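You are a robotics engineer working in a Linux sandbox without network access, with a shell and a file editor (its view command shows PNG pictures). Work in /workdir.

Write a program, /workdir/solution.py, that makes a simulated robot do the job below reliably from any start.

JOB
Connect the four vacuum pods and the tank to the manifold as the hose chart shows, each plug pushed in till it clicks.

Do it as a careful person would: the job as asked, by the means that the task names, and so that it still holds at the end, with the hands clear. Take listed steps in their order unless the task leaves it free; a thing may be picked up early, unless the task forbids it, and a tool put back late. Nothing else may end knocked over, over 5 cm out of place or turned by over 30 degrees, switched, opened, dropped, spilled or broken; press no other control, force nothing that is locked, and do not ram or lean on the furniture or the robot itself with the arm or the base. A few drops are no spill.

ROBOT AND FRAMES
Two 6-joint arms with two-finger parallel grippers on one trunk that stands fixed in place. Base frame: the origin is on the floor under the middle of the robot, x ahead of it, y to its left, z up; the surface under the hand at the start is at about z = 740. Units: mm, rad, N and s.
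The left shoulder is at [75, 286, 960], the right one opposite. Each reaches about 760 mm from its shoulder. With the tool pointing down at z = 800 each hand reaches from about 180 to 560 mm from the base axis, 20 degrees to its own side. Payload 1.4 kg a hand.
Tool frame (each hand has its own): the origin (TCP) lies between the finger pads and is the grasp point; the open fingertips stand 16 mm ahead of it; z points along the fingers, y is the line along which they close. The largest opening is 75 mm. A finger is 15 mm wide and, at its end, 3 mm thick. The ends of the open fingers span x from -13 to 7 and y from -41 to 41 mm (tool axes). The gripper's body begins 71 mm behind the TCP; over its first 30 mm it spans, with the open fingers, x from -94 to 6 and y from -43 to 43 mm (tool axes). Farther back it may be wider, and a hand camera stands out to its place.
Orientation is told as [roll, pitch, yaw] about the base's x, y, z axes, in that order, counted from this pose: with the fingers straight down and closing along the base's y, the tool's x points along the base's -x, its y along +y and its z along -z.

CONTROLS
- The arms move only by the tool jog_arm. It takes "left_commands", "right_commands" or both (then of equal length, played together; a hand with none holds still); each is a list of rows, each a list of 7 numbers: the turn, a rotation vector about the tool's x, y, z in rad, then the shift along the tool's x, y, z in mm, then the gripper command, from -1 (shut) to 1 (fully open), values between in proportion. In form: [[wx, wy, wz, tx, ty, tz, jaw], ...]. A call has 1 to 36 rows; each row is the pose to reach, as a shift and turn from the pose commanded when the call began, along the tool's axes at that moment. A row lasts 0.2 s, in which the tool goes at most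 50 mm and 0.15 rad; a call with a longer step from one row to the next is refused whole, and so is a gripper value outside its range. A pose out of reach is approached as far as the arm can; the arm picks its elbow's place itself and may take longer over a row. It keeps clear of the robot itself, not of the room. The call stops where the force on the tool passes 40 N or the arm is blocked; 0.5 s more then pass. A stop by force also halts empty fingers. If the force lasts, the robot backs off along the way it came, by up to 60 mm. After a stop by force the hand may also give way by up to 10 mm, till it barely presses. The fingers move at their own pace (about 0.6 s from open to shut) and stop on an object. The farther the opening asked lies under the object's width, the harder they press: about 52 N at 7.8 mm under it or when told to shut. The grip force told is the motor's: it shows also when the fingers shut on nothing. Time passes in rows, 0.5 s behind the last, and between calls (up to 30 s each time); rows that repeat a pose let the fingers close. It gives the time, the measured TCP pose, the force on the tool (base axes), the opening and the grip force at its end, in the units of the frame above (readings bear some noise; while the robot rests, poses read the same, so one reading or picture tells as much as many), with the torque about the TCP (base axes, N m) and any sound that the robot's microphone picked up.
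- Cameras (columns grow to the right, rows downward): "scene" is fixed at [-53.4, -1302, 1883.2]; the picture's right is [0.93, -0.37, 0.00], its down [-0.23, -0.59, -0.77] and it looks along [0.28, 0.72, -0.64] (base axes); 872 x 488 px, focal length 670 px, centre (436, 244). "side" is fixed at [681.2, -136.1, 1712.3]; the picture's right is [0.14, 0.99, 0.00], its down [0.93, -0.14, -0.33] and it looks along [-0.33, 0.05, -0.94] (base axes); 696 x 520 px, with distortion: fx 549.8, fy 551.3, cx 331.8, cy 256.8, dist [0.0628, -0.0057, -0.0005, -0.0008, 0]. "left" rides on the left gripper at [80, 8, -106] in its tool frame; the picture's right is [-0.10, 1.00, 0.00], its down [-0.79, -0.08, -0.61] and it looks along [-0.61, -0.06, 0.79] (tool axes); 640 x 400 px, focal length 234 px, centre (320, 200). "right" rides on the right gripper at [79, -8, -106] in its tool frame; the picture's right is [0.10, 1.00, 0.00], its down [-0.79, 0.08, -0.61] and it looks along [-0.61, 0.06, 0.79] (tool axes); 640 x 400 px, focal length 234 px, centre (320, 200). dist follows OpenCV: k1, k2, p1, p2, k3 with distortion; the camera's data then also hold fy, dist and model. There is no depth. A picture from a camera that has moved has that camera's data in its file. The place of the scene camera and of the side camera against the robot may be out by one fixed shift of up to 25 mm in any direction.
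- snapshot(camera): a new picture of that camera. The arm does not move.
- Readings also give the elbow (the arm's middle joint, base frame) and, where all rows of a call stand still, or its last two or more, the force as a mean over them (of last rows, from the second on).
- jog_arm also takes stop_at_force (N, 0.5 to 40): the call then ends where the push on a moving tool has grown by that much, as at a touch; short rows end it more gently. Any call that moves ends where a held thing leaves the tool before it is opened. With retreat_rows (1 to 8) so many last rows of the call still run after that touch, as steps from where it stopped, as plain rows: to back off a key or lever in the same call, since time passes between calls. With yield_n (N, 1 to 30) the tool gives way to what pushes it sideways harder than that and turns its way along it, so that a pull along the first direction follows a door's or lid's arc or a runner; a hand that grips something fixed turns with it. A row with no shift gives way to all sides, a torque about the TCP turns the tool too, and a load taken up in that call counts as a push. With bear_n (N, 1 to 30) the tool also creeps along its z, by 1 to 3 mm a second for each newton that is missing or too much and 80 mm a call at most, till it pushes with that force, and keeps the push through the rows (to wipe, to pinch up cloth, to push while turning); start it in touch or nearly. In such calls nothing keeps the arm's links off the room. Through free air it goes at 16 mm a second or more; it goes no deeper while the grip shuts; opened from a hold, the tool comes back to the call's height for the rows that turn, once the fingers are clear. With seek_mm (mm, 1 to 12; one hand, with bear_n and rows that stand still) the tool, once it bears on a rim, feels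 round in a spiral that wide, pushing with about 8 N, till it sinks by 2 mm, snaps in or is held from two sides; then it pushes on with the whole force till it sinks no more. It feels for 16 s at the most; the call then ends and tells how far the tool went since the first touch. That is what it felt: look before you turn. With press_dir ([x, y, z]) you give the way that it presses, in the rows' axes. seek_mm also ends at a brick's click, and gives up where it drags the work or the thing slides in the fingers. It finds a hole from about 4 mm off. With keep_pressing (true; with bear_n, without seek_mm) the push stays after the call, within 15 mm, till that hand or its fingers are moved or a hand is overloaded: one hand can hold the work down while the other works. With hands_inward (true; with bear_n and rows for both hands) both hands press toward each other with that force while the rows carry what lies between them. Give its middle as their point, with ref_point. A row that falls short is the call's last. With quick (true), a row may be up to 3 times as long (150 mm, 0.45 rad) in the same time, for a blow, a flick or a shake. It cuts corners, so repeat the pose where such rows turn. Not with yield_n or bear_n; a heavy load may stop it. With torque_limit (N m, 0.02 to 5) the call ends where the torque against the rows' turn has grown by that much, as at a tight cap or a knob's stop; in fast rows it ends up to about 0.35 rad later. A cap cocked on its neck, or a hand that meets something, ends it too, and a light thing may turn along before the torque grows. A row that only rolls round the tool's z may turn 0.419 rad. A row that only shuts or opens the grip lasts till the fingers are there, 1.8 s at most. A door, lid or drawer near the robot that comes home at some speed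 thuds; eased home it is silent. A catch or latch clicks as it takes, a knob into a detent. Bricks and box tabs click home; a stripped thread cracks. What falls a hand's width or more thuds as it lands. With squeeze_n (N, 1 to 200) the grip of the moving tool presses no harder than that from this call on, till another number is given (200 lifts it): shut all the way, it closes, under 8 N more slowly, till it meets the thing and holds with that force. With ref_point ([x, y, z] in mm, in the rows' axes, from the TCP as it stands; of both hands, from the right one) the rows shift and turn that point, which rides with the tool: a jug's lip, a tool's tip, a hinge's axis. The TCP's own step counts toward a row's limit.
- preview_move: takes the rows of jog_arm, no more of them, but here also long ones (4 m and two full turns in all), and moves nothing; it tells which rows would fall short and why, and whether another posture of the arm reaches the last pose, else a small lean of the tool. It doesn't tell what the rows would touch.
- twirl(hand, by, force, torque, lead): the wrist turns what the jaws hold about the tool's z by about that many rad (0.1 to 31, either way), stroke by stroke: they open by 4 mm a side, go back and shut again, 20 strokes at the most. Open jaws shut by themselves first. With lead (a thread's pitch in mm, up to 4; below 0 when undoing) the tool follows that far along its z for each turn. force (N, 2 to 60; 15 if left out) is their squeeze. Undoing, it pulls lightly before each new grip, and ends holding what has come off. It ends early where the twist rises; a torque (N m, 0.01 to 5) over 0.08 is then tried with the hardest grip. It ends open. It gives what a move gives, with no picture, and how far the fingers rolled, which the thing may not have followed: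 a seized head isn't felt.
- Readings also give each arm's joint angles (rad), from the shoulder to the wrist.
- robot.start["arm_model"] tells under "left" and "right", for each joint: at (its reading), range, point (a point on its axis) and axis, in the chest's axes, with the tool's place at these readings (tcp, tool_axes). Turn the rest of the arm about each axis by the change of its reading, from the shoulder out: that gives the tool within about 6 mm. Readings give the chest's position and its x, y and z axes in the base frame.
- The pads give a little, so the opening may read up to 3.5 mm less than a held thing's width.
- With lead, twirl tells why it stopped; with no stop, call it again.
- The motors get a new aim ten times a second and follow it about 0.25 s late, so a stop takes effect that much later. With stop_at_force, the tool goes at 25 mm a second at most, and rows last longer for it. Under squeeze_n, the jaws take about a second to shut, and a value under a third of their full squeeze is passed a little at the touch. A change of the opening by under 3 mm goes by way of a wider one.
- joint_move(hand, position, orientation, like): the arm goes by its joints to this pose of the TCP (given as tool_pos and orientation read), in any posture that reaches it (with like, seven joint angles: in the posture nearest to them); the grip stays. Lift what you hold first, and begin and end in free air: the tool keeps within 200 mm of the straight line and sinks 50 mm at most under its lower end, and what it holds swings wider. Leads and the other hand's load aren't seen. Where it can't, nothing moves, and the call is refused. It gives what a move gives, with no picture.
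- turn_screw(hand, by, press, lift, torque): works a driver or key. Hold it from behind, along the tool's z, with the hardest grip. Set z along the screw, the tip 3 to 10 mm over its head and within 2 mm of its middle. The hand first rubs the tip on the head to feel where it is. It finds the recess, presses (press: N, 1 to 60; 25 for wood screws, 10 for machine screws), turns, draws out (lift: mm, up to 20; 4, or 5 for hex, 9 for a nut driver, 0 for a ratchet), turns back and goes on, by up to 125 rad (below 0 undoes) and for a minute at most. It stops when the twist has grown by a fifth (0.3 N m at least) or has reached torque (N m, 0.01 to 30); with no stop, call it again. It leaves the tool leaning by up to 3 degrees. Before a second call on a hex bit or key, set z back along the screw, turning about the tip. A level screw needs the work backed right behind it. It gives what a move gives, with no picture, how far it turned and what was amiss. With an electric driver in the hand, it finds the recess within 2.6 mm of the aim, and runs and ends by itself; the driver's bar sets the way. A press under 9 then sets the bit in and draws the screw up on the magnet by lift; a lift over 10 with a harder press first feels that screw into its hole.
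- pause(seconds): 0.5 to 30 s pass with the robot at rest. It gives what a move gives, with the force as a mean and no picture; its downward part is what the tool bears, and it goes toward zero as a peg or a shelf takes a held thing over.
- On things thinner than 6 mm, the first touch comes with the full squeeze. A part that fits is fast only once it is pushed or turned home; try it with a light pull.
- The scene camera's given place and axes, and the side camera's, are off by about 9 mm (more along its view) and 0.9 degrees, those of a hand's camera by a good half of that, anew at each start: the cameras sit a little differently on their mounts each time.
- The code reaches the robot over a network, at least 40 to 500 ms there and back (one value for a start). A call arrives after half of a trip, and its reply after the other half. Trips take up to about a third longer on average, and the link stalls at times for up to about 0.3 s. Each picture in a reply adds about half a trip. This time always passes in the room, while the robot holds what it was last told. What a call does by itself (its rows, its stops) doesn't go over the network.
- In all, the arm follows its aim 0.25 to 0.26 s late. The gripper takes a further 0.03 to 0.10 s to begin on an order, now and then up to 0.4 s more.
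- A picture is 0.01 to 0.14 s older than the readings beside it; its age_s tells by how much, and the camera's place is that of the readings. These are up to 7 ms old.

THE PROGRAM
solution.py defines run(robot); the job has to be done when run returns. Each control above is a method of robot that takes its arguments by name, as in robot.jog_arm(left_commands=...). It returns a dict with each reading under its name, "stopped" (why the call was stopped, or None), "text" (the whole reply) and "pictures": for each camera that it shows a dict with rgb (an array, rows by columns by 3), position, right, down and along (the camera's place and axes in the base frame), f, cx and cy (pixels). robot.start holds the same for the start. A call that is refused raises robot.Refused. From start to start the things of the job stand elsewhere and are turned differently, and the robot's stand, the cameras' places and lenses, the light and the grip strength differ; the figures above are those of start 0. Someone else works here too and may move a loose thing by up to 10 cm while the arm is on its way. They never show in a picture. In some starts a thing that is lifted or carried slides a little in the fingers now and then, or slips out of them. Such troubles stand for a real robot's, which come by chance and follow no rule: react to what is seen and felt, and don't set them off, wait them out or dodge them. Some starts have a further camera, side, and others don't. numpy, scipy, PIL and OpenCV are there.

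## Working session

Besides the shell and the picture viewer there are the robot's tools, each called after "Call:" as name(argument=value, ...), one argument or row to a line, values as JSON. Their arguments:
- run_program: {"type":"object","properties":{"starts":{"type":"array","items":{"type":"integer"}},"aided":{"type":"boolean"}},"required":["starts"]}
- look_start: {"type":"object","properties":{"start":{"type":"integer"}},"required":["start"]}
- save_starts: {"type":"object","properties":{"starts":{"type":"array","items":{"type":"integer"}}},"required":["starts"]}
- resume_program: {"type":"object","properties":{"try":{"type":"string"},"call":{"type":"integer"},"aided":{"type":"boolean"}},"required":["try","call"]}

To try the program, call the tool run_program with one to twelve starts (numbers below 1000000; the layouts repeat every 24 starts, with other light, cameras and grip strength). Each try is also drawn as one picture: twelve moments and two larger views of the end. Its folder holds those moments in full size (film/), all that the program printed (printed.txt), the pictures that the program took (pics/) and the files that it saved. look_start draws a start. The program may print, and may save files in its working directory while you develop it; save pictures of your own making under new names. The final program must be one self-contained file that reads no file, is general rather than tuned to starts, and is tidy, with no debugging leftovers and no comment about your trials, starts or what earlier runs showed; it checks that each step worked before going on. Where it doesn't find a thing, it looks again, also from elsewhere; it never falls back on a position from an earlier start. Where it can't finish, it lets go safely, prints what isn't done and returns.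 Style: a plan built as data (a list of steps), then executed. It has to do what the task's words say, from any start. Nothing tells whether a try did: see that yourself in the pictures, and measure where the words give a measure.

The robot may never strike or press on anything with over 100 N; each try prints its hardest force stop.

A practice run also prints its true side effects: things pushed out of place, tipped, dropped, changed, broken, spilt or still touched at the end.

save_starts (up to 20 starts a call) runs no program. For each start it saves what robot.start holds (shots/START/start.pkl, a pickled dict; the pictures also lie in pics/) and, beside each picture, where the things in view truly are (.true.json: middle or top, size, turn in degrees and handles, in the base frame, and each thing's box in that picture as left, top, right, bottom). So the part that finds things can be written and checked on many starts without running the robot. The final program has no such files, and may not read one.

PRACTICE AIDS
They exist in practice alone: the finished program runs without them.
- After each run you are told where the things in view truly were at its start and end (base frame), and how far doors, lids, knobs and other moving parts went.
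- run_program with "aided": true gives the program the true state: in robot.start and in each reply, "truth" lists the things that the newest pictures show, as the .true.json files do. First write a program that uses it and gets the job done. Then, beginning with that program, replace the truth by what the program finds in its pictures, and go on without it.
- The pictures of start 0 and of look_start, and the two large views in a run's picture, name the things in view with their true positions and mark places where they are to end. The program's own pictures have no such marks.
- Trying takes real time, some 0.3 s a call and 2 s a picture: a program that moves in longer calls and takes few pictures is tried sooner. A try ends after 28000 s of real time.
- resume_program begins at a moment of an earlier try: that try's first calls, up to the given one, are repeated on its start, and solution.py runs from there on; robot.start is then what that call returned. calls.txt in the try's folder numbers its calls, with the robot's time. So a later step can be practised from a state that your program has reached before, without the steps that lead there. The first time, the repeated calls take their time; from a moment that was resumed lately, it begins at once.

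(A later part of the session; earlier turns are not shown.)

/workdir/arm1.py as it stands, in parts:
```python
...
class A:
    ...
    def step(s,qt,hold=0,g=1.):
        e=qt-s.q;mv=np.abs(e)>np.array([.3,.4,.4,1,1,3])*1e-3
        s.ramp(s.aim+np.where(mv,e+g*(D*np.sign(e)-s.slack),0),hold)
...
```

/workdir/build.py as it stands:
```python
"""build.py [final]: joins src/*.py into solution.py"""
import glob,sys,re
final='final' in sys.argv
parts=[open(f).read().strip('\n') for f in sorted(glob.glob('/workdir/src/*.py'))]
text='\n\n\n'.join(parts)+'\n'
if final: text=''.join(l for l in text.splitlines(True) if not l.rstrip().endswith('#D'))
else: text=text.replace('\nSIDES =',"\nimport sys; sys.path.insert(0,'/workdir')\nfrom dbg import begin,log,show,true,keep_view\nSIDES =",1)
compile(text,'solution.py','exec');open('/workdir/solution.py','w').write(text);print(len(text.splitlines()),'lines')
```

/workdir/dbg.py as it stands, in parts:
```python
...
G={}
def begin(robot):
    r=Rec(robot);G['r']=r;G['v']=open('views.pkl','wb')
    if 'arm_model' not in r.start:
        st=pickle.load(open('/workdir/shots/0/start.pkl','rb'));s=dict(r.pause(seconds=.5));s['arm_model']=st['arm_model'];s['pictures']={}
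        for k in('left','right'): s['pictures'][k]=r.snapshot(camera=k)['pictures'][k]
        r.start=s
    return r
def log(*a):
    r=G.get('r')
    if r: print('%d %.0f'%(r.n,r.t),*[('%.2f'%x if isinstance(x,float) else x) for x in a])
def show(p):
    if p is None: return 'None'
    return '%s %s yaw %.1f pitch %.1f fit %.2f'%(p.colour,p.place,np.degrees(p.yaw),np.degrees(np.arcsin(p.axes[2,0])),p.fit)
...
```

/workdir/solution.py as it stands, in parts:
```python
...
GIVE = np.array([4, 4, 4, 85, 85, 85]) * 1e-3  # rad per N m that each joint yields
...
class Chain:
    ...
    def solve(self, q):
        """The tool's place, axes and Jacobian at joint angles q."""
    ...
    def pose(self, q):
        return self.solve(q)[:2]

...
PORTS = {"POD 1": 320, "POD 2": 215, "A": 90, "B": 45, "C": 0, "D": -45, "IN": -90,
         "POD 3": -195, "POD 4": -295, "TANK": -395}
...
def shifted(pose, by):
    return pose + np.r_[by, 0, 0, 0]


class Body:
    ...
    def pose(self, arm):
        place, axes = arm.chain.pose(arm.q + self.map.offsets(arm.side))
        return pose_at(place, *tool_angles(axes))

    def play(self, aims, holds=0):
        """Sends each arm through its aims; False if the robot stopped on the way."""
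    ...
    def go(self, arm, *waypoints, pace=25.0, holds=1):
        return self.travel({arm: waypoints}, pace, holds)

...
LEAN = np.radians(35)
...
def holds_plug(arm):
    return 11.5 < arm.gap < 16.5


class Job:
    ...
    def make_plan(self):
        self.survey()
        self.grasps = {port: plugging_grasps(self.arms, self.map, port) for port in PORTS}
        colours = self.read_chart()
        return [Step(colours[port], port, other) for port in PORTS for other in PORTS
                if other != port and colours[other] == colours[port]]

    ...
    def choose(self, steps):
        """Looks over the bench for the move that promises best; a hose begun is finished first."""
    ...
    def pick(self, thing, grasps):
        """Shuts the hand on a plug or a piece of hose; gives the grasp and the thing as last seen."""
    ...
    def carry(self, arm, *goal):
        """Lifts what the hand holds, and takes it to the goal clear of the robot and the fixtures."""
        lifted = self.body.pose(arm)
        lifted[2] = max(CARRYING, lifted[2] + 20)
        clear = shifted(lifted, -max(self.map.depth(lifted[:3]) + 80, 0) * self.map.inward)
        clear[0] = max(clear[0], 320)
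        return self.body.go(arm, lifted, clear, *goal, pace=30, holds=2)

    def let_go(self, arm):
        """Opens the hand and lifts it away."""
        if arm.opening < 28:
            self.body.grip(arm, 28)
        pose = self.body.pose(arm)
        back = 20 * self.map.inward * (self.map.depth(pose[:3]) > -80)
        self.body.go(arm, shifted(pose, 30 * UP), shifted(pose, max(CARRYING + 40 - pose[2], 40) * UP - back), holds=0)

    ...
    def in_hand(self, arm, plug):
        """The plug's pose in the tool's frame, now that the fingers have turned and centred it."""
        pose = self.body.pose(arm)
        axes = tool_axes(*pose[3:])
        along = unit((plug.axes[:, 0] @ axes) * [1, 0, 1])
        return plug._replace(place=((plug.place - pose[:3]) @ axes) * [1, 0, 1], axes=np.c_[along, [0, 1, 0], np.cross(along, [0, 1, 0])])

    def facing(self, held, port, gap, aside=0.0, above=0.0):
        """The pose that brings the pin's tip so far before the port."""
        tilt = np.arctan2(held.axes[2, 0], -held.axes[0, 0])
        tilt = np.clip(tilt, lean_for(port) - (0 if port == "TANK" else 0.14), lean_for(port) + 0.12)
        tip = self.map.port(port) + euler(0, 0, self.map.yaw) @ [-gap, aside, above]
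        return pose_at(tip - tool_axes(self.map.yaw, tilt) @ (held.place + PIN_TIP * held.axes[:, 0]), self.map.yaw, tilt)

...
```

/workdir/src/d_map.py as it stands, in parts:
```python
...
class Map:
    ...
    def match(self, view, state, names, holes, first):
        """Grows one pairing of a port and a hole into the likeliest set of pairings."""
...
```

```bash
cd /workdir && for s in 3 4 5 6; do echo == $s; sed -n '/EXP/,$p' runs/019_start$s/log.txt | grep -v "resync\|TEXT\|MISS\|STOPPED" | sed 's/\[ */[/g; s/  */ /g; s/tau \[[^]]*\]//; s/stopped.*hand): //' | cut -c1-190; done
```

```text
== 3
22 36 EXP A right red [4.4 -0.0 10.2] yaw 180.0 pitch 34.5 fit 0.83
26 46 START rel [0.0 1.0 -0.7] 90 pose [399.6 116.3 783.2] [-1.3 -34.7 0.5] F [-6.4 -9.5 2.4] T [3.0 -11.0 -6.0]  off [-2.0 5.9 -4.3 1.9 -5.5 -10.2] 
28 48 old 8 rel [3.0 0.0 0.3] 90 pose [404.4 114.4 784.9] [-1.7 -35.2 0.3] F [-7.6 -0.3 2.4] T [3.0 20.0 2.0]  off [-9.0 -2.0 4.3 -94.4 69.6 -7.9] 
30 51 old 14 rel [5.0 0.0 0.3] 91 pose [407.9 113.8 785.2] [-1.4 -35.9 -0.2] F [-9.3 3.3 3.1] T [4.0 30.0 1.0]  off [-15.1 -1.8 -8.1 -142.8 126.3 -5.7] 
32 53 old 18 rel [7.0 0.0 0.3] 91 pose [411.6 113.7 785.8] [-1.2 -36.5 -0.6] F [-17.3 -4.2 -0.5] T [54.0 -16.0 9.0]  off [-18.5 -5.6 -8.0 -178.6 160.9 -4.4] 
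34 56 old 22 rel [7.0 0.0 0.3] 91 pose [413.1 113.0 786.2] [-1.2 -37.0 -0.9] F [-16.2 5.1 0.0] T [31.0 -1.0 11.0]  off [-24.6 -5.6 -15.0 -216.1 194.3 -7.1] 
36 58 old 26 rel [7.0 0.0 0.3] 91 pose [414.8 112.7 787.1] [-1.1 -37.2 -1.2] F [-28.2 -8.3 -3.2] T [53.0 -38.0 5.0]  off [-29.0 -7.4 -14.7 -260.3 234.7 -7.9] 
37 60 RESULT gap 14.10
38 62 HEARD snap
39 63 HEARD pop
45 72 START rel [0.0 0.0 2.3] 89 pose [399.9 115.1 785.9] [-1.3 -33.7 0.8] F [-8.1 -9.8 1.4] T [7.0 -9.0 -8.0]  off [22.7 6.8 36.2 -36.2 42.8 -26.9] 
46 78 bear+yield rel [0.0 -2.0 4.3] 80 pose [409.9 109.6 788.7] [-2.3 -24.9 4.2] F [-14.9 15.9 4.9] T [-9.0 -30.0 -20.0]  off [82.8 -94.3 278.0 -252.0 181.8 51.4] 
47 79 RESULT gap 14.00
55 90 START rel [0.0 0.0 0.3] 90 pose [399.4 114.9 783.6] [-1.8 -33.9 0.8] F [-6.8 -9.0 2.3] T [4.0 -14.0 -7.0]  off [13.4 -4.7 -52.2 -10.0 -43.7 12.7] 
57 93 true 8 rel [6.0 0.0 0.3] 89 pose [409.8 113.5 786.4] [-0.1 -34.1 -0.9] F [-13.6 -0.1 -4.8] T [-14.0 -14.0 -9.0]  off [-6.7 -12.9 -66.2 -110.5 85.0 17.7] 
59 96 true 14 rel [5.0 0.0 1.3] 88 pose [414.9 110.9 788.2] [0.5 -33.6 -1.7] F [-31.8 -2.3 -10.4] T [-51.0 -92.0 -45.0]  off [-23.5 -19.8 -72.7 -203.3 184.4 19.0] 
60 97 true 18 rel [5.0 0.0 1.3] 87 pose [407.3 113.2 785.5] [0.5 -31.8 -0.6] F [-7.4 2.6 -0.7] T [-42.0 -48.0 -18.0]  off [0.0 0.0 0.0 0.0 0.0 0.0] the force on the tool passed its limit at 
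61 99 RESULT gap 14.00
66 105 START rel [-1.0 3.0 3.3] 90 pose [398.7 117.6 786.5] [-0.9 -34.1 0.2] F [-7.0 -9.1 1.9] T [5.0 -8.0 -5.0]  off [5.3 9.1 -10.0 -21.0 -21.5 -8.7] 
67 108 wiggle rel [5.0 0.0 1.3] 89 pose [408.5 113.9 786.2] [0.4 -33.5 -1.4] F [-7.5 -2.1 -3.5] T [-42.0 -38.0 -11.0]  off [0.0 0.0 0.0 0.0 0.0 0.0] the force on the tool passed its limit at
68 110 RESULT gap 14.00
72 114 HEARD thud, thud
77 122 START rel [-1.0 4.0 4.3] 91 pose [398.5 119.0 787.3] [-0.8 -34.8 0.0] F [-6.4 -9.5 1.2] T [3.0 -10.0 -8.0]  off [13.1 32.0 23.3 -26.4 9.1 5.5] 
78 140 seek rel [2.0 -1.0 3.3] 82 pose [409.3 111.0 788.1] [-2.1 -27.3 3.8] F [-29.0 -14.2 -1.3] T [36.0 -54.0 -18.0]  off [71.8 -41.2 199.9 -188.3 132.8 90.8] 
79 141 RESULT gap 14.00
85 152 START rel [-1.0 5.0 3.3] 91 pose [398.6 119.7 787.1] [-0.9 -34.5 0.0] F [-4.0 -5.1 1.3] T [8.0 -13.0 -9.0]  off [-5.3 -11.6 18.4 -36.2 -6.4 1.8] 
86 157 bear rel [-2.0 3.0 -1.7] 79 pose [405.4 114.0 779.8] [-3.1 -23.0 3.5] F [-28.5 -8.2 13.3] T [-2.0 -105.0 -34.0]  off [58.3 -179.1 359.9 -331.1 158.0 69.2] 
87 158 RESULT gap 14.00
== 4
25 42 EXP A right red [5.1 -0.0 10.2] yaw -180.0 pitch 34.3 fit 0.79
30 52 START rel [0.0 0.0 0.3] 90 pose [449.2 15.2 781.6] [-3.3 -35.4 1.7] F [-7.3 -5.8 4.3] T [6.0 -16.0 -4.0]  off [-2.5 9.3 -7.5 -1.4 -5.9 -8.2] 
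32 54 old 8 rel [3.0 0.0 0.3] 90 pose [454.5 14.8 783.0] [-3.1 -36.2 1.3] F [-12.1 -4.1 0.9] T [1.0 5.0 -8.0]  off [-6.8 2.9 -10.6 -99.5 55.5 -3.7] 
34 57 old 14 rel [5.0 0.0 0.3] 91 pose [457.5 14.7 784.1] [-3.1 -36.7 1.0] F [-10.1 1.9 -0.3] T [-4.0 29.0 3.0]  off [-12.3 -2.4 -11.1 -178.7 99.3 -3.6] 
36 59 old 18 rel [6.0 0.0 0.3] 91 pose [460.3 14.5 784.9] [-2.8 -37.1 0.5] F [-20.6 -5.1 -1.7] T [6.0 -9.0 -9.0]  off [-13.9 -6.3 -10.4 -230.8 130.3 -6.5] 
38 61 old 22 rel [6.0 0.0 0.3] 91 pose [461.4 14.2 785.6] [-2.7 -37.3 0.4] F [-15.7 2.9 -2.7] T [-6.0 24.0 2.0]  off [-17.4 -6.4 -16.8 -280.2 163.4 -4.0] 
40 64 old 26 rel [6.0 0.0 0.3] 91 pose [463.0 13.7 785.8] [-2.7 -37.5 0.1] F [-32.6 -10.6 -2.6] T [33.0 -38.0 -10.0]  off [-20.5 -10.7 -16.9 -335.6 193.9 -5.9] 
41 65 RESULT gap 14.20
47 74 START rel [0.0 0.0 2.3] 90 pose [448.9 15.9 784.1] [-3.0 -34.2 1.7] F [-6.1 -4.9 1.6] T [4.0 -5.0 -3.0]  off [-7.1 52.8 17.1 38.0 -0.4 -13.5] 
48 80 bear+yield rel [0.0 -1.0 4.3] 79 pose [457.6 11.0 787.1] [-3.5 -24.4 4.0] F [-27.8 -2.4 1.9] T [9.0 -69.0 -27.0]  off [51.3 -44.4 259.6 -224.0 130.9 41.2] 
49 81 RESULT gap 13.80
55 90 START rel [-1.0 2.0 2.3] 90 pose [448.3 17.0 784.3] [-2.9 -35.0 1.5] F [-7.0 -6.2 1.7] T [4.0 -7.0 -7.0]  off [3.4 -0.8 -38.7 -23.2 -12.3 18.6] 
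57 93 true 8 rel [0.0 1.0 5.3] 88 pose [453.6 14.5 788.4] [-1.6 -33.7 0.3] F [-12.7 3.4 -1.1] T [-7.0 3.0 -6.0]  off [-7.2 -14.9 -37.2 -201.0 111.5 18.1] 
59 95 true 14 rel [0.0 1.0 5.3] 87 pose [457.3 13.5 790.8] [-0.4 -32.9 -0.6] F [-31.7 -7.7 -7.4] T [-1.0 12.0 -5.0]  off [-16.6 -25.1 -41.9 -323.6 205.2 17.8] 
60 97 true 18 rel [0.0 0.0 5.3] 86 pose [451.7 14.0 787.7] [0.0 -31.0 0.0] F [-6.2 -1.6 -2.3] T [1.0 -10.0 0.0]  off [0.0 0.0 0.0 0.0 0.0 0.0] the force on the tool passed its limit at 40 N 
61 98 RESULT gap 13.90
68 107 START rel [0.0 0.0 2.3] 90 pose [449.3 15.8 783.7] [-3.2 -34.5 1.8] F [-7.3 -6.0 0.8] T [7.0 -10.0 -6.0]  off [2.7 5.7 10.3 3.9 -34.1 5.0] 
69 109 wiggle rel [5.0 0.0 1.3] 89 pose [457.2 14.9 785.3] [-0.4 -34.3 -0.4] F [-2.6 2.6 -4.6] T [-41.0 -14.0 -5.0]  off [0.0 0.0 0.0 0.0 0.0 0.0] the force on the tool passed its limit at 4
70 110 RESULT gap 13.80
79 122 START rel [-1.0 3.0 2.3] 90 pose [448.4 18.7 783.9] [-2.4 -33.4 1.1] F [-6.4 -5.8 0.9] T [5.0 -12.0 0.0]  off [11.8 45.7 28.0 -23.7 -10.7 -2.4] 
80 140 seek rel [-1.0 0.0 7.3] 77 pose [455.4 13.9 789.7] [-5.4 -20.1 4.8] F [-15.2 2.9 3.2] T [-13.0 -43.0 -13.0]  off [69.5 -119.6 419.4 -437.6 126.9 58.6] 
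81 141 RESULT gap 14.20
85 147 START rel [0.0 1.0 1.3] 89 pose [449.9 16.6 783.2] [-2.8 -31.7 1.4] F [-7.8 -6.4 1.3] T [6.0 -8.0 -8.0]  off [-4.2 6.3 0.4 41.5 7.9 -16.1] 
86 152 bear rel [-2.0 -2.0 5.3] 77 pose [454.1 10.6 783.7] [-4.6 -19.9 3.9] F [-26.7 -2.7 22.1] T [-1.0 -105.0 -29.0]  off [49.9 -133.2 311.8 -292.0 137.3 31.7] 
87 153 RESULT gap 14.20
== 5
22 32 EXP POD 3 right red [3.9 -0.0 9.1] yaw -180.0 pitch 55.1 fit 0.86
27 42 START rel [0.0 0.0 0.3] 89 pose [502.0 -167.4 785.2] [-2.0 -34.8 2.0] F [-8.3 -2.8 4.9] T [3.0 -16.0 -11.0]  off [-1.5 9.6 -6.1 -1.4 -6.5 -4.4] 
29 44 old 8 rel [1.0 0.0 0.3] 89 pose [504.9 -167.7 787.1] [-2.2 -35.2 2.0] F [-18.7 -4.3 2.0] T [29.0 -32.0 12.0]  off [-5.2 3.0 -8.4 -146.6 20.0 -3.9] 
31 46 old 14 rel [1.0 0.0 0.3] 89 pose [506.7 -168.3 788.1] [-2.2 -35.6 1.9] F [-16.8 -1.7 3.1] T [13.0 3.0 12.0]  off [-6.6 0.2 -18.2 -245.2 42.6 -3.2] 
33 48 old 18 rel [1.0 0.0 0.3] 89 pose [507.8 -168.2 789.2] [-2.3 -35.9 1.9] F [-22.8 -2.5 1.7] T [22.0 -18.0 6.0]  off [-9.9 -1.5 -22.4 -314.9 53.5 -3.9] 
35 49 old 22 rel [0.0 0.0 0.3] 89 pose [503.7 -167.8 786.9] [-2.2 -34.9 2.1] F [-1.5 0.4 -1.4] T [-6.0 2.0 -4.0]  off [-12.6 -4.8 -29.7 -400.3 78.6 -4.3] the arm was blocked (hand on somethi
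37 51 old 26 rel [0.0 0.0 0.3] 89 pose [504.5 -168.4 787.3] [-2.1 -34.9 2.0] F [-9.0 0.6 -0.2] T [-14.0 -21.0 -8.0]  off [-12.7 -8.0 -32.5 -473.7 95.4 -4.6] 
38 52 RESULT gap 14.30
45 60 START rel [0.0 0.0 0.3] 90 pose [501.9 -167.9 786.2] [-1.3 -35.4 1.9] F [-5.0 -1.7 0.8] T [1.0 -7.0 -11.0]  off [7.0 38.0 30.0 -31.8 -13.3 1.1] 
46 66 bear+yield rel [-7.0 -1.0 7.3] 74 pose [503.8 -171.3 791.0] [-1.9 -20.7 3.1] F [-14.2 6.2 3.6] T [-23.0 -20.0 -14.0]  off [41.2 -93.4 379.1 -495.9 63.0 18.3] 
47 67 RESULT gap 14.20
54 75 START rel [0.0 1.0 1.3] 90 pose [501.9 -166.1 786.8] [-1.7 -35.6 1.6] F [-6.5 -2.3 1.4] T [4.0 -9.0 -5.0]  off [-3.9 14.0 2.4 -9.4 -5.0 -9.1] 
56 77 true 8 rel [1.0 1.0 2.3] 89 pose [507.2 -168.5 791.6] [-0.7 -35.3 1.1] F [-15.1 -0.5 -9.0] T [2.0 2.0 -9.0]  off [-2.3 -2.8 -8.9 -223.0 59.4 -4.1] 
58 79 true 14 rel [0.0 0.0 3.3] 88 pose [510.2 -169.3 795.2] [-0.4 -35.5 0.8] F [-26.6 -1.5 -17.9] T [0.0 8.0 -7.0]  off [-7.5 -12.7 -25.5 -373.6 96.8 -3.6] 
59 80 true 18 rel [-1.0 0.0 6.3] 88 pose [503.6 -169.1 793.2] [-0.5 -33.8 1.1] F [-1.4 1.3 -1.4] T [-8.0 2.0 -4.0]  off [0.0 0.0 0.0 0.0 0.0 0.0] the force on the tool passed its limit at 40
60 81 RESULT gap 14.20
66 88 START rel [0.0 0.0 0.3] 89 pose [501.6 -167.5 786.3] [-1.6 -34.9 2.0] F [-4.5 -1.3 0.2] T [-2.0 -1.0 -11.0]  off [12.6 6.3 12.0 17.4 -10.0 -1.7] 
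67 90 wiggle rel [0.0 0.0 1.3] 89 pose [504.0 -168.0 788.7] [-1.2 -34.8 1.7] F [-6.8 -0.7 -4.5] T [1.0 -3.0 -4.0]  off [0.0 0.0 0.0 0.0 0.0 0.0] the force on the tool passed its limit at 40 
68 91 RESULT gap 14.20
75 99 START rel [0.0 2.0 1.3] 90 pose [501.5 -165.9 787.1] [-1.7 -35.7 2.1] F [-7.8 -1.5 1.9] T [0.0 -4.0 -10.0]  off [-8.6 38.5 30.5 -30.9 1.3 -7.4] 
76 108 seek rel [-2.0 -1.0 9.3] 80 pose [504.2 -171.7 792.2] [-2.3 -26.0 4.2] F [-9.9 7.1 16.7] T [-37.0 -28.0 -13.0]  off [24.7 -32.5 251.3 -339.2 65.3 30.4] 
77 110 RESULT gap 14.20
85 119 START rel [13.0 21.0 37.3] 98 pose [512.5 -145.2 823.5] [4.6 -43.2 0.0] F [7.3 1.7 0.5] T [-6.0 2.0 9.0]  off [3.2 -12.9 -1.3 48.6 5.2 12.3] 
86 123 bear rel [85.0 22.0 39.3] 96 pose [585.6 -146.7 825.2] [4.2 -41.7 -0.8] F [-7.4 -2.1 4.6] T [-2.0 15.0 -8.0]  off [59.7 -236.3 412.3 -164.2 32.3 38.0] 
87 124 RESULT gap 14.30
== 6
22 40 EXP TANK right black [6.6 -0.0 8.1] yaw -180.0 pitch 40.9 fit 0.71
27 50 START rel [-5.0 1.0 1.3] 88 pose [493.5 -418.6 781.9] [1.5 -36.3 -3.7] F [-20.9 2.1 13.0] T [8.0 -214.0 17.0]  off [4.5 15.6 -5.0 -27.2 8.9 8.2] 
29 52 old 8 rel [-5.0 1.0 1.3] 88 pose [496.2 -417.8 783.1] [1.9 -36.9 -3.4] F [-29.0 0.8 12.3] T [9.0 -279.0 24.0]  off [9.0 8.6 -13.3 -165.0 -4.8 13.9] 
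30 54 old 14 rel [-5.0 1.0 1.3] 88 pose [494.4 -417.7 783.2] [2.2 -36.5 -3.5] F [-6.9 -0.7 3.3] T [2.0 -87.0 4.0]  off [0.0 0.0 0.0 0.0 0.0 0.0] the force on the tool passed its limit at 40 
31 56 RESULT gap 14.00
38 65 START rel [-2.0 -1.0 3.3] 89 pose [496.1 -420.1 784.6] [1.3 -37.3 -3.3] F [-17.1 1.7 8.9] T [5.0 -154.0 14.0]  off [8.2 6.2 6.0 20.2 6.6 22.4] 
39 68 bear+yield rel [-11.0 3.0 8.3] 83 pose [488.2 -416.1 789.8] [3.4 -31.0 -4.4] F [-3.1 -1.3 7.5] T [0.0 -95.0 -8.0]  off [5.7 -1.1 103.3 -183.1 7.2 19.2] the force on the tool passed its
40 69 RESULT gap 14.00
47 78 START rel [-1.0 -1.0 2.3] 90 pose [497.2 -420.0 783.2] [1.2 -38.4 -3.3] F [-14.7 1.9 8.4] T [-4.0 -133.0 13.0]  off [5.3 -12.1 24.6 35.8 7.6 13.8] 
49 81 true 8 rel [0.0 0.0 3.3] 90 pose [501.7 -418.0 788.1] [1.2 -38.8 -2.7] F [-28.5 0.9 -3.0] T [-3.0 -208.0 7.0]  off [11.0 -25.3 0.6 -164.1 -23.6 17.6] 
50 82 true 14 rel [-1.0 1.0 5.3] 89 pose [498.5 -418.2 788.1] [1.4 -37.5 -3.1] F [-6.0 -1.0 -1.0] T [3.0 -64.0 -5.0]  off [0.0 0.0 0.0 0.0 0.0 0.0] the force on the tool passed its limit at 
51 84 RESULT gap 14.00
56 90 START rel [-2.0 0.0 0.3] 90 pose [495.9 -419.1 782.0] [1.1 -37.9 -3.0] F [-15.9 1.2 6.6] T [-19.0 -118.0 -1.0]  off [-1.0 8.8 -27.9 -49.3 18.0 1.1] 
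57 92 wiggle rel [-2.0 0.0 2.3] 89 pose [496.8 -418.3 784.7] [1.4 -37.6 -3.1] F [-5.2 -0.4 2.0] T [-7.0 -72.0 -8.0]  off [0.0 0.0 0.0 0.0 0.0 0.0] the force on the tool passed its limit at 4
58 94 RESULT gap 14.00
64 101 START rel [-1.0 0.0 0.3] 90 pose [496.5 -419.4 782.1] [0.8 -38.3 -2.9] F [-13.3 3.0 7.1] T [-18.0 -125.0 -2.0]  off [1.0 2.2 1.0 19.0 -11.0 11.8] 
65 107 seek rel [-6.0 6.0 10.3] 85 pose [492.1 -414.1 791.4] [3.8 -33.1 -4.3] F [-1.2 0.1 6.1] T [-25.0 -76.0 -9.0]  off [0.5 5.8 95.8 -177.2 8.8 6.1] the force on the tool passed its limit 
66 108 RESULT gap 14.00
73 118 START rel [-1.0 0.0 0.3] 90 pose [496.9 -419.0 781.7] [0.8 -38.5 -3.0] F [-16.4 2.0 7.9] T [-24.0 -150.0 -2.0]  off [2.6 -37.2 -42.4 24.0 -3.1 9.1] 
74 119 bear rel [-5.0 1.0 1.3] 88 pose [493.3 -418.2 782.7] [1.4 -36.2 -3.4] F [-4.7 -0.5 6.8] T [-9.0 -98.0 -9.0]  off [2.5 -36.6 -13.1 -46.9 -4.9 10.5] the force on the tool passed its lim
75 120 RESULT gap 14.00
```

```bash
cd /workdir
cat > exp/common.py <<'E'

# ---- experiment
def truth_plug(job, arm):
    r = job.body.robot; p = job.body.pose(arm)[:3]
    return min([t for t in r.truth if 'plug' in t['name']], key=lambda t: np.linalg.norm(np.array(t['centre']) - p))

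def rel(job, arm, port):
    import dbg
    t = truth_plug(job, arm); x, y = dbg.G['row']
    return np.array(t['centre']) - [x - 22, y + PORTS[port], 772], t['tilt']

def report(job, arm, port, tag):
    r = job.body.robot.last; s = arm.side
    d, t = rel(job, arm, port)
    log(tag, 'rel %d %d %d t%d' % (*d, t), np.array(r[s + '_tool_pos']), np.array(r[s + '_orientation']) * 57.3, 'F', np.array(r[s + '_contact_force']), r.get('heard') or '', (r['stopped'] or '')[-110:-50])

def align(job, arm, port, gap, err=(0, 0), tilt=90):
    body = job.body
    for _ in range(4):
        d, t = rel(job, arm, port); pose = body.pose(arm)
        miss = d - [-gap, *err]
        if abs(miss[0]) < 3 and np.abs(miss[1:]).max() < 1.1 and abs(t - tilt) < 1: break
        goal = shifted(pose, -miss); goal[3] = job.map.yaw; goal[5] = 0
        goal[4] = np.clip(goal[4] - np.radians(t - tilt), 0.45, 0.78)
        body.go(arm, goal)

def pull(job, arm, port, base, per):
    body = job.body
    for f in (5, 10, 14, 18):
        if rel(job, arm, port)[0][0] < 0.5: break
        body.play({arm: [base - f * per, base - f * per, base - 0.3 * f * per, base]})
    d, t = rel(job, arm, port)
    if d[0] > -10: body.go(arm, shifted(body.pose(arm), [-14 - d[0], 0, 0]))

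def setup(robot):
    robot = begin(robot); job = Job(robot); body = job.body
    plan = [s for s in job.make_plan() if s.port != 'TANK']
    for _ in range(3):
        move = job.choose(plan); arm = move.grasps[0].arm; job.tries[move.step] += 1
        if move.spot: continue
        grasp, thing = job.pick(move.thing, move.grasps)
        if grasp: break
        job.let_go(arm)
    port = move.step.port; held = job.in_hand(arm, thing); log('EXP', port, arm.side, show(held))
    held = held._replace(place=np.array([4.5, 0, 10.3]), axes=np.array([[-np.cos(LEAN), 0, -np.sin(LEAN)], [0, 1, 0], [np.sin(LEAN), 0, -np.cos(LEAN)]]))
    job.carry(arm, job.facing(held, port, 56, 0, 35)); body.go(arm, job.facing(held, port, 20))
    return job, arm, port
E
cat > exp/push2.py <<'E'

def run(robot):
    job, arm, port = setup(robot); body = job.body
    rng = np.random.default_rng(int(abs(job.map.state[37]) * 100))
    lever = np.array([23, 0, -10.4])
    for trial in range(8):
        align(job, arm, port, 5)
        d, t = rel(job, arm, port); body.go(arm, shifted(body.pose(arm), [3 - d[0], 0, 0]))
        body.heard = ''; report(job, arm, port, 'START')
        base = arm.aim; J = arm.chain.solve(arm.q)[2]
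        force = lambda f: GIVE * (np.array(f, float) @ J[:3]) / 1000
        rock = lambda w: np.linalg.solve(J, np.r_[np.cross(np.radians(w), -lever), np.radians(w)])
        per = force(job.map.inward)
        P = {'Y': force([0, 3, 0]), 'Z': force([0, 0, 5]) + force([-3, 0, 0]) * 0, 'P': rock([0, 3, 0]), 'W': rock([0, 0, 3]), 'R': rock([7, 0, 0])}
        todo = [(k + s, P[k] * (1 if s == '+' else -1)) for k in P for s in '+-']
        todo = [todo[i] for i in rng.permutation(len(todo))]
        ok = body.play({arm: [base + 6 * per, base + 12 * per, base + 17 * per]}); report(job, arm, port, 'F17')
        for name, dq in todo:
            if not ok or 'snap' in body.heard: break
            ok = body.play({arm: [base + (14 if name == 'Z+' else 17) * per + dq]}); report(job, arm, port, name)
        if ok:
            base = base + np.linalg.solve(J, np.r_[max(rel(job, arm, port)[0][0] - 2, 0), 0, 0, 0, 0, 0])
            body.play({arm: [base + 8 * per, base]}); report(job, arm, port, 'relax')
        else: base = arm.aim
        log('RESULT', body.heard, 'gap', arm.gap)
        pull(job, arm, port, base, per)
        if not holds_plug(arm): break
E
python build.py && cat exp/common.py exp/push2.py >> solution.py
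```

```text
1299 lines
```

Call:
run_program(
  starts=[0,2,3,4,5,7],
  aided=true,
)

```text
start 0: the program ran to its end; ended at 178 s after 141 calls; force stops 0; side effects: vh green plug b is still touched; picture: runs/020_start0/film.png
truly, at the start (base frame, mm): red hose middle [384.0, -190.0, 746.0]; red hose plug middle [330.0, 63.0, 748.0], turned -66.0 degrees; red hose plug middle [397.0, -451.0, 747.0], turned 107.0 degrees; yellow hose middle [265.0, -76.0, 744.0]; yellow hose plug middle [246.0, 185.0, 747.0], turned 17.0 degrees; yellow hose plug middle [285.0, -337.0, 747.0], turned 152.0 degrees; green hose middle [449.0, -162.0, 746.0]; green hose plug middle [486.0, 97.0, 747.0], turned 95.0 degrees; green hose plug middle [439.0, -422.0, 747.0], turned 82.0 degrees; blue hose middle [414.0, -31.0, 744.0]; blue hose plug middle [370.0, 227.0, 747.0], turned 100.0 degrees; blue hose plug middle [489.0, -280.0, 747.0], turned 139.0 degrees; black hose middle [387.0, 11.0, 746.0]; black hose plug middle [474.0, 256.0, 747.0], turned 45.0 degrees; black hose plug middle [330.0, -241.0, 747.0], turned 156.0 degrees; hose chart middle [765.0, -195.0, 873.0], turned -85.0 degrees
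truly, at the end (base frame, mm): red hose middle [384.0, -190.0, 745.0]; red hose plug middle [336.0, 65.0, 748.0], turned -70.0 degrees; red hose plug middle [397.0, -451.0, 747.0], turned 139.0 degrees; yellow hose middle [265.0, -76.0, 744.0]; yellow hose plug middle [246.0, 185.0, 747.0], turned 17.0 degrees; yellow hose plug middle [285.0, -337.0, 747.0], turned 152.0 degrees; green hose middle [400.0, -189.0, 752.0]; green hose plug middle [471.0, 48.0, 748.0], turned -111.0 degrees; green hose plug middle [489.0, -371.0, 771.0], turned -9.0 degrees; blue hose middle [414.0, -31.0, 744.0]; blue hose plug middle [370.0, 227.0, 747.0], turned 96.0 degrees; blue hose plug middle [489.0, -280.0, 747.0], turned 134.0 degrees; black hose middle [385.0, 11.0, 745.0]; black hose plug middle [474.0, 256.0, 747.0], turned -1.0 degrees; black hose plug middle [318.0, -240.0, 747.0], turned 147.0 degrees; fitting pack middle [780.0, -470.0, 760.0], turned -88.0 degrees

start 2: the program ran to its end; ended at 200 s after 127 calls; force stops 0; side effects: vh blue plug a is still touched; picture: runs/020_start2/film.png
truly, at the start (base frame, mm): red hose middle [382.0, 19.0, 744.0]; red hose plug middle [384.0, 281.0, 747.0], turned 92.0 degrees; red hose plug middle [380.0, -243.0, 747.0], turned 84.0 degrees; yellow hose middle [301.0, -34.0, 744.0]; yellow hose plug middle [268.0, 226.0, 747.0], turned -4.0 degrees; yellow hose plug middle [333.0, -293.0, 747.0], turned 116.0 degrees; green hose middle [454.0, 45.0, 746.0]; green hose plug middle [443.0, 306.0, 747.0], turned 108.0 degrees; green hose plug middle [452.0, -217.0, 747.0], turned 77.0 degrees; blue hose middle [434.0, 123.0, 744.0]; blue hose plug middle [412.0, 383.0, 747.0], turned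 59.0 degrees; blue hose plug middle [484.0, -133.0, 747.0], turned 68.0 degrees; black hose middle [329.0, 87.0, 744.0]; black hose plug middle [325.0, 349.0, 747.0], turned 103.0 degrees; black hose plug middle [345.0, -174.0, 747.0], turned 92.0 degrees
truly, at the end (base frame, mm): red hose middle [382.0, 19.0, 744.0]; red hose plug middle [384.0, 281.0, 747.0], turned 91.0 degrees; red hose plug middle [380.0, -243.0, 747.0], turned 87.0 degrees; yellow hose middle [301.0, -34.0, 744.0]; yellow hose plug middle [268.0, 226.0, 747.0], turned -4.0 degrees; yellow hose plug middle [333.0, -293.0, 747.0], turned 116.0 degrees; green hose middle [437.0, 50.0, 746.0]; green hose plug middle [410.0, 310.0, 747.0], turned 109.0 degrees; green hose plug middle [453.0, -211.0, 747.0], turned 113.0 degrees; blue hose middle [416.0, 116.0, 750.0]; blue hose plug middle [493.0, 292.0, 770.0], turned -3.0 degrees; blue hose plug middle [490.0, -122.0, 747.0], turned 179.0 degrees; black hose middle [329.0, 87.0, 744.0]; black hose plug middle [325.0, 349.0, 747.0], turned 103.0 degrees; black hose plug middle [345.0, -174.0, 747.0], turned 92.0 degrees; filter pack middle [780.0, 420.0, 760.0], turned -92.0 degrees

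start 3: the program ran to its end; ended at 204 s after 133 calls; force stops 0; side effects: vh red plug a is still touched; picture: runs/020_start3/film.png
truly, at the start (base frame, mm): red hose middle [305.0, -66.0, 744.0]; red hose plug middle [292.0, 196.0, 747.0], turned 98.0 degrees; red hose plug middle [318.0, -327.0, 747.0], turned 85.0 degrees; yellow hose middle [242.0, -136.0, 744.0]; yellow hose plug middle [184.0, 120.0, 747.0], turned 26.0 degrees; yellow hose plug middle [299.0, -391.0, 747.0], turned 160.0 degrees; green hose middle [378.0, -47.0, 744.0]; green hose plug middle [393.0, 214.0, 747.0], turned 90.0 degrees; green hose plug middle [368.0, -309.0, 747.0], turned 97.0 degrees; blue hose middle [361.0, 156.0, 745.0]; blue hose plug middle [338.0, 417.0, 747.0], turned 103.0 degrees; blue hose plug middle [396.0, -103.0, 748.0], turned -78.0 degrees; black hose middle [323.0, 152.0, 744.0]; black hose plug middle [302.0, 413.0, 747.0], turned 134.0 degrees; black hose plug middle [343.0, -109.0, 747.0], turned 65.0 degrees; hose chart middle [647.0, 43.0, 873.0], turned -85.0 degrees
truly, at the end (base frame, mm): red hose middle [260.0, -54.0, 749.0]; red hose plug middle [388.0, 112.0, 768.0], turned -128.0 degrees; red hose plug middle [294.0, -294.0, 747.0], turned -167.0 degrees; yellow hose middle [230.0, -139.0, 744.0]; yellow hose plug middle [184.0, 117.0, 747.0], turned 50.0 degrees; yellow hose plug middle [299.0, -391.0, 747.0], turned 103.0 degrees; green hose middle [378.0, -47.0, 744.0]; green hose plug middle [393.0, 214.0, 747.0], turned 101.0 degrees; green hose plug middle [368.0, -309.0, 747.0], turned 118.0 degrees; blue hose middle [359.0, 154.0, 745.0]; blue hose plug middle [339.0, 415.0, 747.0], turned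 99.0 degrees; blue hose plug middle [396.0, -104.0, 748.0], turned -78.0 degrees; black hose middle [323.0, 152.0, 744.0]; black hose plug middle [302.0, 413.0, 747.0], turned 134.0 degrees; black hose plug middle [343.0, -109.0, 747.0], turned 65.0 degrees; hose chart middle [647.0, 43.0, 873.0], turned -85.0 degrees

start 4: the program ran to its end; ended at 192 s after 134 calls; force stops 0; side effects: vh red plug a is still touched; picture: runs/020_start4/film.png
truly, at the start (base frame, mm): red hose middle [395.0, -195.0, 744.0]; red hose plug middle [395.0, 67.0, 747.0], turned 88.0 degrees; red hose plug middle [392.0, -456.0, 747.0], turned 85.0 degrees; yellow hose middle [237.0, -223.0, 744.0]; yellow hose plug middle [250.0, 38.0, 747.0], turned 10.0 degrees; yellow hose plug middle [225.0, -484.0, 747.0], turned 145.0 degrees; green hose middle [427.0, -72.0, 744.0]; green hose plug middle [426.0, 190.0, 747.0], turned 127.0 degrees; green hose plug middle [428.0, -333.0, 747.0], turned 63.0 degrees; blue hose middle [359.0, -73.0, 744.0]; blue hose plug middle [362.0, 188.0, 747.0], turned 94.0 degrees; blue hose plug middle [329.0, -332.0, 747.0], turned 83.0 degrees; black hose middle [274.0, 2.0, 744.0]; black hose plug middle [256.0, 263.0, 747.0], turned 132.0 degrees; black hose plug middle [292.0, -259.0, 747.0], turned 66.0 degrees; hose chart middle [701.0, -158.0, 873.0], turned -80.0 degrees
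truly, at the end (base frame, mm): red hose middle [338.0, -166.0, 751.0]; red hose plug middle [437.0, 14.0, 769.0], turned -111.0 degrees; red hose plug middle [388.0, -410.0, 748.0], turned -69.0 degrees; yellow hose middle [237.0, -223.0, 744.0]; yellow hose plug middle [250.0, 38.0, 747.0], turned 10.0 degrees; yellow hose plug middle [225.0, -484.0, 747.0], turned 145.0 degrees; green hose middle [428.0, -72.0, 744.0]; green hose plug middle [426.0, 190.0, 747.0], turned 114.0 degrees; green hose plug middle [428.0, -333.0, 747.0], turned 82.0 degrees; blue hose middle [359.0, -73.0, 744.0]; blue hose plug middle [362.0, 188.0, 747.0], turned 93.0 degrees; blue hose plug middle [329.0, -332.0, 748.0], turned 81.0 degrees; black hose middle [264.0, 0.0, 744.0]; black hose plug middle [256.0, 262.0, 747.0], turned 169.0 degrees; black hose plug middle [292.0, -258.0, 747.0], turned -159.0 degrees; hose chart middle [701.0, -158.0, 873.0], turned -80.0 degrees

start 5: the program ran to its end; ended at 178 s after 139 calls; force stops 0; side effects: vh red plug b is still touched; picture: runs/020_start5/film.png
truly, at the start (base frame, mm): red hose middle [396.0, -44.0, 747.0]; red hose plug middle [379.0, 216.0, 749.0], turned -169.0 degrees; red hose plug middle [384.0, -305.0, 748.0], turned -8.0 degrees; yellow hose middle [440.0, -182.0, 745.0]; yellow hose plug middle [493.0, 75.0, 748.0], turned -103.0 degrees; yellow hose plug middle [383.0, -437.0, 747.0], turned 73.0 degrees; green hose middle [475.0, -49.0, 744.0]; green hose plug middle [478.0, 212.0, 747.0], turned 99.0 degrees; green hose plug middle [472.0, -311.0, 747.0], turned 64.0 degrees; blue hose middle [405.0, 99.0, 744.0]; blue hose plug middle [382.0, 359.0, 747.0], turned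 76.0 degrees; blue hose plug middle [426.0, -162.0, 747.0], turned 98.0 degrees; black hose middle [383.0, 113.0, 746.0]; black hose plug middle [432.0, 370.0, 747.0], turned -60.0 degrees; black hose plug middle [340.0, -145.0, 747.0], turned 148.0 degrees
truly, at the end (base frame, mm): red hose middle [348.0, -12.0, 751.0]; red hose plug middle [363.0, 230.0, 747.0], turned 160.0 degrees; red hose plug middle [488.0, -171.0, 766.0], turned 90.0 degrees; yellow hose middle [438.0, -182.0, 745.0]; yellow hose plug middle [492.0, 74.0, 748.0], turned -105.0 degrees; yellow hose plug middle [383.0, -437.0, 747.0], turned 76.0 degrees; green hose middle [469.0, -60.0, 744.0]; green hose plug middle [479.0, 201.0, 747.0], turned 110.0 degrees; green hose plug middle [469.0, -321.0, 747.0], turned 112.0 degrees; blue hose middle [403.0, 107.0, 744.0]; blue hose plug middle [380.0, 367.0, 747.0], turned 89.0 degrees; blue hose plug middle [422.0, -154.0, 747.0], turned 99.0 degrees; black hose middle [377.0, 114.0, 746.0]; black hose plug middle [432.0, 370.0, 747.0], turned -57.0 degrees; black hose plug middle [314.0, -140.0, 747.0], turned 74.0 degrees; hose chart middle [740.0, -19.0, 873.0], turned -85.0 degrees

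start 7: the program ran to its end; ended at 163 s after 137 calls; force stops 0; side effects: vh red plug a is still touched; picture: runs/020_start7/film.png
truly, at the start (base frame, mm): red hose middle [340.0, -115.0, 744.0]; red hose plug middle [331.0, 147.0, 747.0], turned 94.0 degrees; red hose plug middle [349.0, -377.0, 747.0], turned 87.0 degrees; yellow hose middle [263.0, -145.0, 744.0]; yellow hose plug middle [263.0, 116.0, 747.0], turned 79.0 degrees; yellow hose plug middle [269.0, -407.0, 747.0], turned 110.0 degrees; green hose middle [432.0, -62.0, 744.0]; green hose plug middle [419.0, 199.0, 747.0], turned 130.0 degrees; green hose plug middle [445.0, -324.0, 747.0], turned 66.0 degrees; blue hose middle [393.0, 111.0, 744.0]; blue hose plug middle [421.0, 371.0, 747.0], turned 46.0 degrees; blue hose plug middle [364.0, -149.0, 747.0], turned 108.0 degrees; black hose middle [298.0, -23.0, 744.0]; black hose plug middle [308.0, 238.0, 747.0], turned 107.0 degrees; black hose plug middle [318.0, -283.0, 747.0], turned 107.0 degrees
truly, at the end (base frame, mm): red hose middle [319.0, -62.0, 750.0]; red hose plug middle [440.0, 114.0, 772.0], turned -93.0 degrees; red hose plug middle [336.0, -311.0, 747.0], turned 178.0 degrees; yellow hose middle [261.0, -145.0, 744.0]; yellow hose plug middle [263.0, 116.0, 747.0], turned 47.0 degrees; yellow hose plug middle [269.0, -407.0, 747.0], turned 117.0 degrees; green hose middle [433.0, -62.0, 744.0]; green hose plug middle [419.0, 199.0, 747.0], turned 99.0 degrees; green hose plug middle [445.0, -324.0, 747.0], turned 88.0 degrees; blue hose middle [392.0, 111.0, 744.0]; blue hose plug middle [421.0, 371.0, 747.0], turned 72.0 degrees; blue hose plug middle [364.0, -150.0, 747.0], turned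 88.0 degrees; black hose middle [282.0, -24.0, 744.0]; black hose plug middle [308.0, 234.0, 747.0], turned 107.0 degrees; black hose plug middle [315.0, -280.0, 747.0], turned 47.0 degrees; hose chart middle [711.0, -35.0, 873.0], turned -98.0 degrees
```

```bash
cd /workdir; cat > ex.py <<'E'
import sys,re,glob
for d in sorted(glob.glob(f'/workdir/runs/{sys.argv[1]}_*'),key=lambda d:int(d.split('start')[1])):
    o='';last=None
    for l in open(d+'/log.txt'):
        w=l.split()
        if len(w)<3: print(l.strip());continue
        if w[2]=='EXP': print('==',d[-7:],w[3:6] if w[3]=='POD' else w[3:5])
        m=re.match(r'\d+ \d+ (.*) rel (\S+) (\S+) (\S+) t(\d+)',l)
        if m:
            x=int(m[2]);yz=(m[3],m[4],m[5])
            o+=f' {m[1]}:{x}'+('(%s,%s,%s)'%yz if yz!=last else '')+('*' if 'snap' in l else '')+('POP' if 'pop' in l else '');last=yz
        if w[2]=='STOPPED': o+=' STOP'+('b' if 'blocked' in l else 'F' if 'force' in l else 'r')
        if w[2]=='RESULT': print(o.replace('START','S'));o='';last=None
E
python ex.py 020
```

```text
== _start0 ['POD', '4', 'right']
 S:0(0,0,89) F17:5(0,0,90) W-:5(1,0,90) Y+:5 STOPb P-:7(0,-1,93)
 S:-1(0,0,89) F17:3(0,0,90) Z+:3 R-:5 Y+:5 Y-:5 Z-:5 P+:4(0,1,87) R+:5(0,0,89) W-:5(1,0,89) W+:5(0,0,90) STOPb P-:7(0,-1,92)
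 S:0(0,0,89) F17:4(0,0,90) R-:5 R+:5 W+:5 W-:5 STOPb P-:7(0,-1,93)
 S:1(0,0,90) F17:6(0,0,91) Z+:6 R-:6 Z-:6 P-:8(0,-1,94)* relax:5(0,0,90)
 S:1(0,0,90) F17:5 P+:3(0,1,87) Z-:4(0,0,90) W+:4 R-:4 Z+:5(0,0,91) W-:5 Y+:5 P-:6(0,-1,93) Y-:5(0,0,91) R+:5 relax:4(0,0,90)
 S:0(-1,1,90) F17:4(0,0,90) W-:4 Z+:4 R+:4 STOPb Y-:4
 S:0(-1,2,89) F17:1 W-:1(0,2,89) W+:3(-1,0,89) Y-:4(0,0,89) Y+:4 Z-:4 P-:6(0,-1,92) R+:4(0,1,89) R-:4 P+:3(0,2,86) Z+:4(0,1,88) relax:4(0,1,89)
 S:0(0,0,90) F17:5 W-:5 P+:4(0,1,88) STOPb Y-:5(0,0,90)
== _start2 ['POD', '2', 'left']
 S:0(1,0,90) F17:5(1,0,91) Y-:5 P+:6(0,1,88) STOPb R-:6(1,0,91)
 S:1(0,0,89) F17:5(0,0,90) P+:5(0,1,87) STOPb R-:6(0,0,90)
 S:0(0,0,89) F17:5(0,0,90) R-:7(0,0,91) Z+:7 W-:7 Z-:7 R+:7 W+:7 Y-:7 STOPb P-:8(0,-1,94)*
 S:1(1,0,90) F17:7(0,0,91) Z-:7 W-:7(1,0,91) R-:6 Y-:7(0,0,91) R+:7(1,0,91) P+:6(0,1,88) STOPb P-:8(1,-1,94)*
 S:0(0,0,90) F17:5 W-:5(1,0,90) W+:6(0,0,90) P+:5(0,1,88) STOPb Z+:6(0,0,90)
 S:-1(0,0,89) F17:3(0,0,90) Z+:3 Y-:3 P+:4(0,1,87) STOPb W+:6(0,0,90)
 S:0(-1,0,89) F17:6(0,0,90) STOPb P-:8(0,-1,93)*
 S:0(0,0,89) F17:4(0,0,90) Z+:5 Y+:5 R+:6(1,0,90) W+:7(0,0,90) Z-:7 Y-:7 STOPb P-:8(0,-1,94)*
== _start3 ['A', 'right']
 S:0(0,0,90) F17:7 R-:7 R+:8(0,-1,93)* relax:6(0,0,89)
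 S:-1(3,2,90) F17:5(0,0,91) Z+:7 W+:7 W-:7 R+:8(0,-1,93)* relax:6(0,0,90)
 S:-1(2,3,90) F17:0(1,3,90) W+:7(0,0,91) R+:7(0,-1,92)* relax:6(0,0,90)
 S:-1(3,3,90) F17:0 W-:0(3,3,89) W+:0(2,3,90) Z+:0(3,4,90) Y-:0(3,4,89) Z-:0(3,3,89) R+:7(0,-1,92)* relax:6(0,0,89)
 S:0(0,0,90) F17:7(0,0,91) P+:6(0,0,89) Y+:7(0,0,90) W-:7(0,0,91) W+:7(0,-1,92)* relax:7(0,0,90)
 S:-1(4,5,91) F17:0(4,4,90) Z-:0(4,4,91) Y-:0(3,3,90) Y+:0(3,4,90) P-:0(4,3,93) P+:0(3,5,88) Z+:0(3,4,90) W+:0(3,3,91) R-:0(3,4,90) W-:0(4,3,91) R+:0(3,3,91) relax:-1(2,5,90)
 S:0(0,0,90) F17:7 R-:7 R+:8(0,-1,93)* relax:6(0,0,89)
 S:-1(3,3,90) F17:0 Y+:0 R-:0(3,3,89) W-:0(4,3,90) W+:0(2,3,91) P+:0(3,4,87) Z+:0(3,3,89) Y-:0 Z-:0 P-:0(3,1,92) R+:7(0,-1,92)* relax:6(0,0,89)
== _start4 ['A', 'right']
 S:0(1,3,90) F17:1(1,2,90) Y-:4(0,0,90) P+:5(0,1,88) P-:8(0,-1,93)* relax:6(0,0,89)
 S:-1(3,1,90) F17:5(0,0,90) R-:7(0,0,91) Y-:7(0,-1,92)* relax:7(0,0,90)
 S:-1(3,2,90) F17:1(1,2,90) P+:6(0,1,89) Y+:7(0,0,90) Y-:7(0,0,91)* relax:7(0,0,90)
 S:-1(4,2,90) F17:4(0,0,90) Y+:4 R+:7(0,0,91)* relax:6(0,0,89)
 S:-1(4,1,90) F17:0 Y+:0 R+:0(3,1,91) W-:0(4,1,89) Y-:7(0,0,91)* relax:7
 S:-1(4,4,90) F17:0 R+:0(3,3,90) Y-:0(3,4,89) W-:0(4,4,89) P+:0(4,5,87) P-:0(3,2,92) R-:0(3,3,89) Y+:0(3,3,90) W+:0(2,3,90) Z+:0(3,4,89) Z-:0 relax:-1(4,3,89)
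 S:0(0,0,89) F17:5(0,0,90) Y-:7 R+:7(0,0,92)* relax:6(0,0,89)
 S:-1(4,3,90) F17:0(3,3,91) Z+:0 Y+:0 R-:0(3,3,90) Y-:0(3,3,91) R+:0 W-:0(4,4,90) P-:0(3,2,93) W+:0(2,3,92) P+:0(3,4,88) Z-:4(0,0,91) relax:4
== _start5 ['POD', '3', 'right']
 S:0(0,0,90) F17:4(0,0,91) W+:6 R+:7 W-:7(1,0,91)* relax:7(0,0,90)
 S:0(0,0,89) F17:7(0,0,91) R+:7 W-:6(1,0,90) W+:7(0,0,91) STOPb P-:8(0,-1,93)*
 S:0(0,0,89) F17:7(0,0,90) Y-:7 R+:7 W+:7 R-:6 P+:6(0,1,88) W-:6(1,0,90) Z-:7(0,0,90) Z+:7 Y+:7 P-:8(0,-1,93)* relax:6(0,0,89)
 S:0(0,0,90) F17:4 P-:8(0,-1,94)* relax:7(0,0,90)
 S:0(0,-2,89) F17:7(0,0,90) P+:5(0,1,88) P-:8(0,-1,93)* relax:6(0,0,90)
 S:1(0,0,89) F17:5 Y+:6 P+:5(0,1,87) Z+:6(0,1,89) Y-:6(0,0,89) STOPb P-:8(0,-1,92)*
 S:0(0,0,90) F17:6 Y-:6 W-:6 Z+:6 Y+:6 P+:5(0,1,87) R+:7(0,0,90) P-:8(0,-1,93)* relax:6(0,0,88)
 S:0(0,0,90) F17:3 P-:8(0,-1,94)* relax:6(0,0,90)
== _start7 ['A', 'right']
 S:-1(3,4,90) F17:0(2,4,90) R+:0(2,3,91) Z+:0(3,4,90) P-:0(3,2,93) Y-:0(3,3,91) R-:0(3,4,90) W-:0(4,3,91) Z-:3(0,0,91) Y+:8* relax:7(0,0,90)
 S:0(0,0,90) F17:5 Z+:5 W-:7 W+:8(0,-1,92)* relax:7(0,0,90)
 S:-1(5,4,90) F17:0(4,4,90) Y+:0 P+:0(4,5,87) R+:0(2,3,91) Y-:0(2,4,89) R-:0 W-:0(3,3,90) W+:0(2,3,90) Z+:0(2,4,90) P-:0(3,3,92) Z-:0(3,3,90) relax:-1(3,5,89)
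 S:0(0,0,90) F17:8(0,0,91)* relax:7(0,0,90)
 S:-1(4,5,91) F17:0(3,3,91) P-:0(3,2,93) Y+:0(3,3,91) R-:0(3,3,90) W-:0(4,3,92) Y-:0(3,3,91) P+:0(3,4,88) W+:0(2,3,90) Z-:0(3,3,90) Z+:0 R+:0(3,3,92) relax:-1(4,4,90)
 S:0(0,0,90) F17:7(0,0,91)* relax:7(0,0,90)
 S:-1(6,3,90) F17:0(5,0,90) R+:5(0,-1,92) W-:7(0,0,91)* relax:7
 S:-1(4,5,90) F17:0(3,4,90) Z+:0 Y+:0 P+:0(3,5,88) R-:0(3,4,89) Y-:0(3,3,91) P-:0(3,3,92) W+:0(2,4,90) Z-:0(3,3,89) R+:0(2,2,91) W-:0(3,4,89) relax:0(0,0,89)
```

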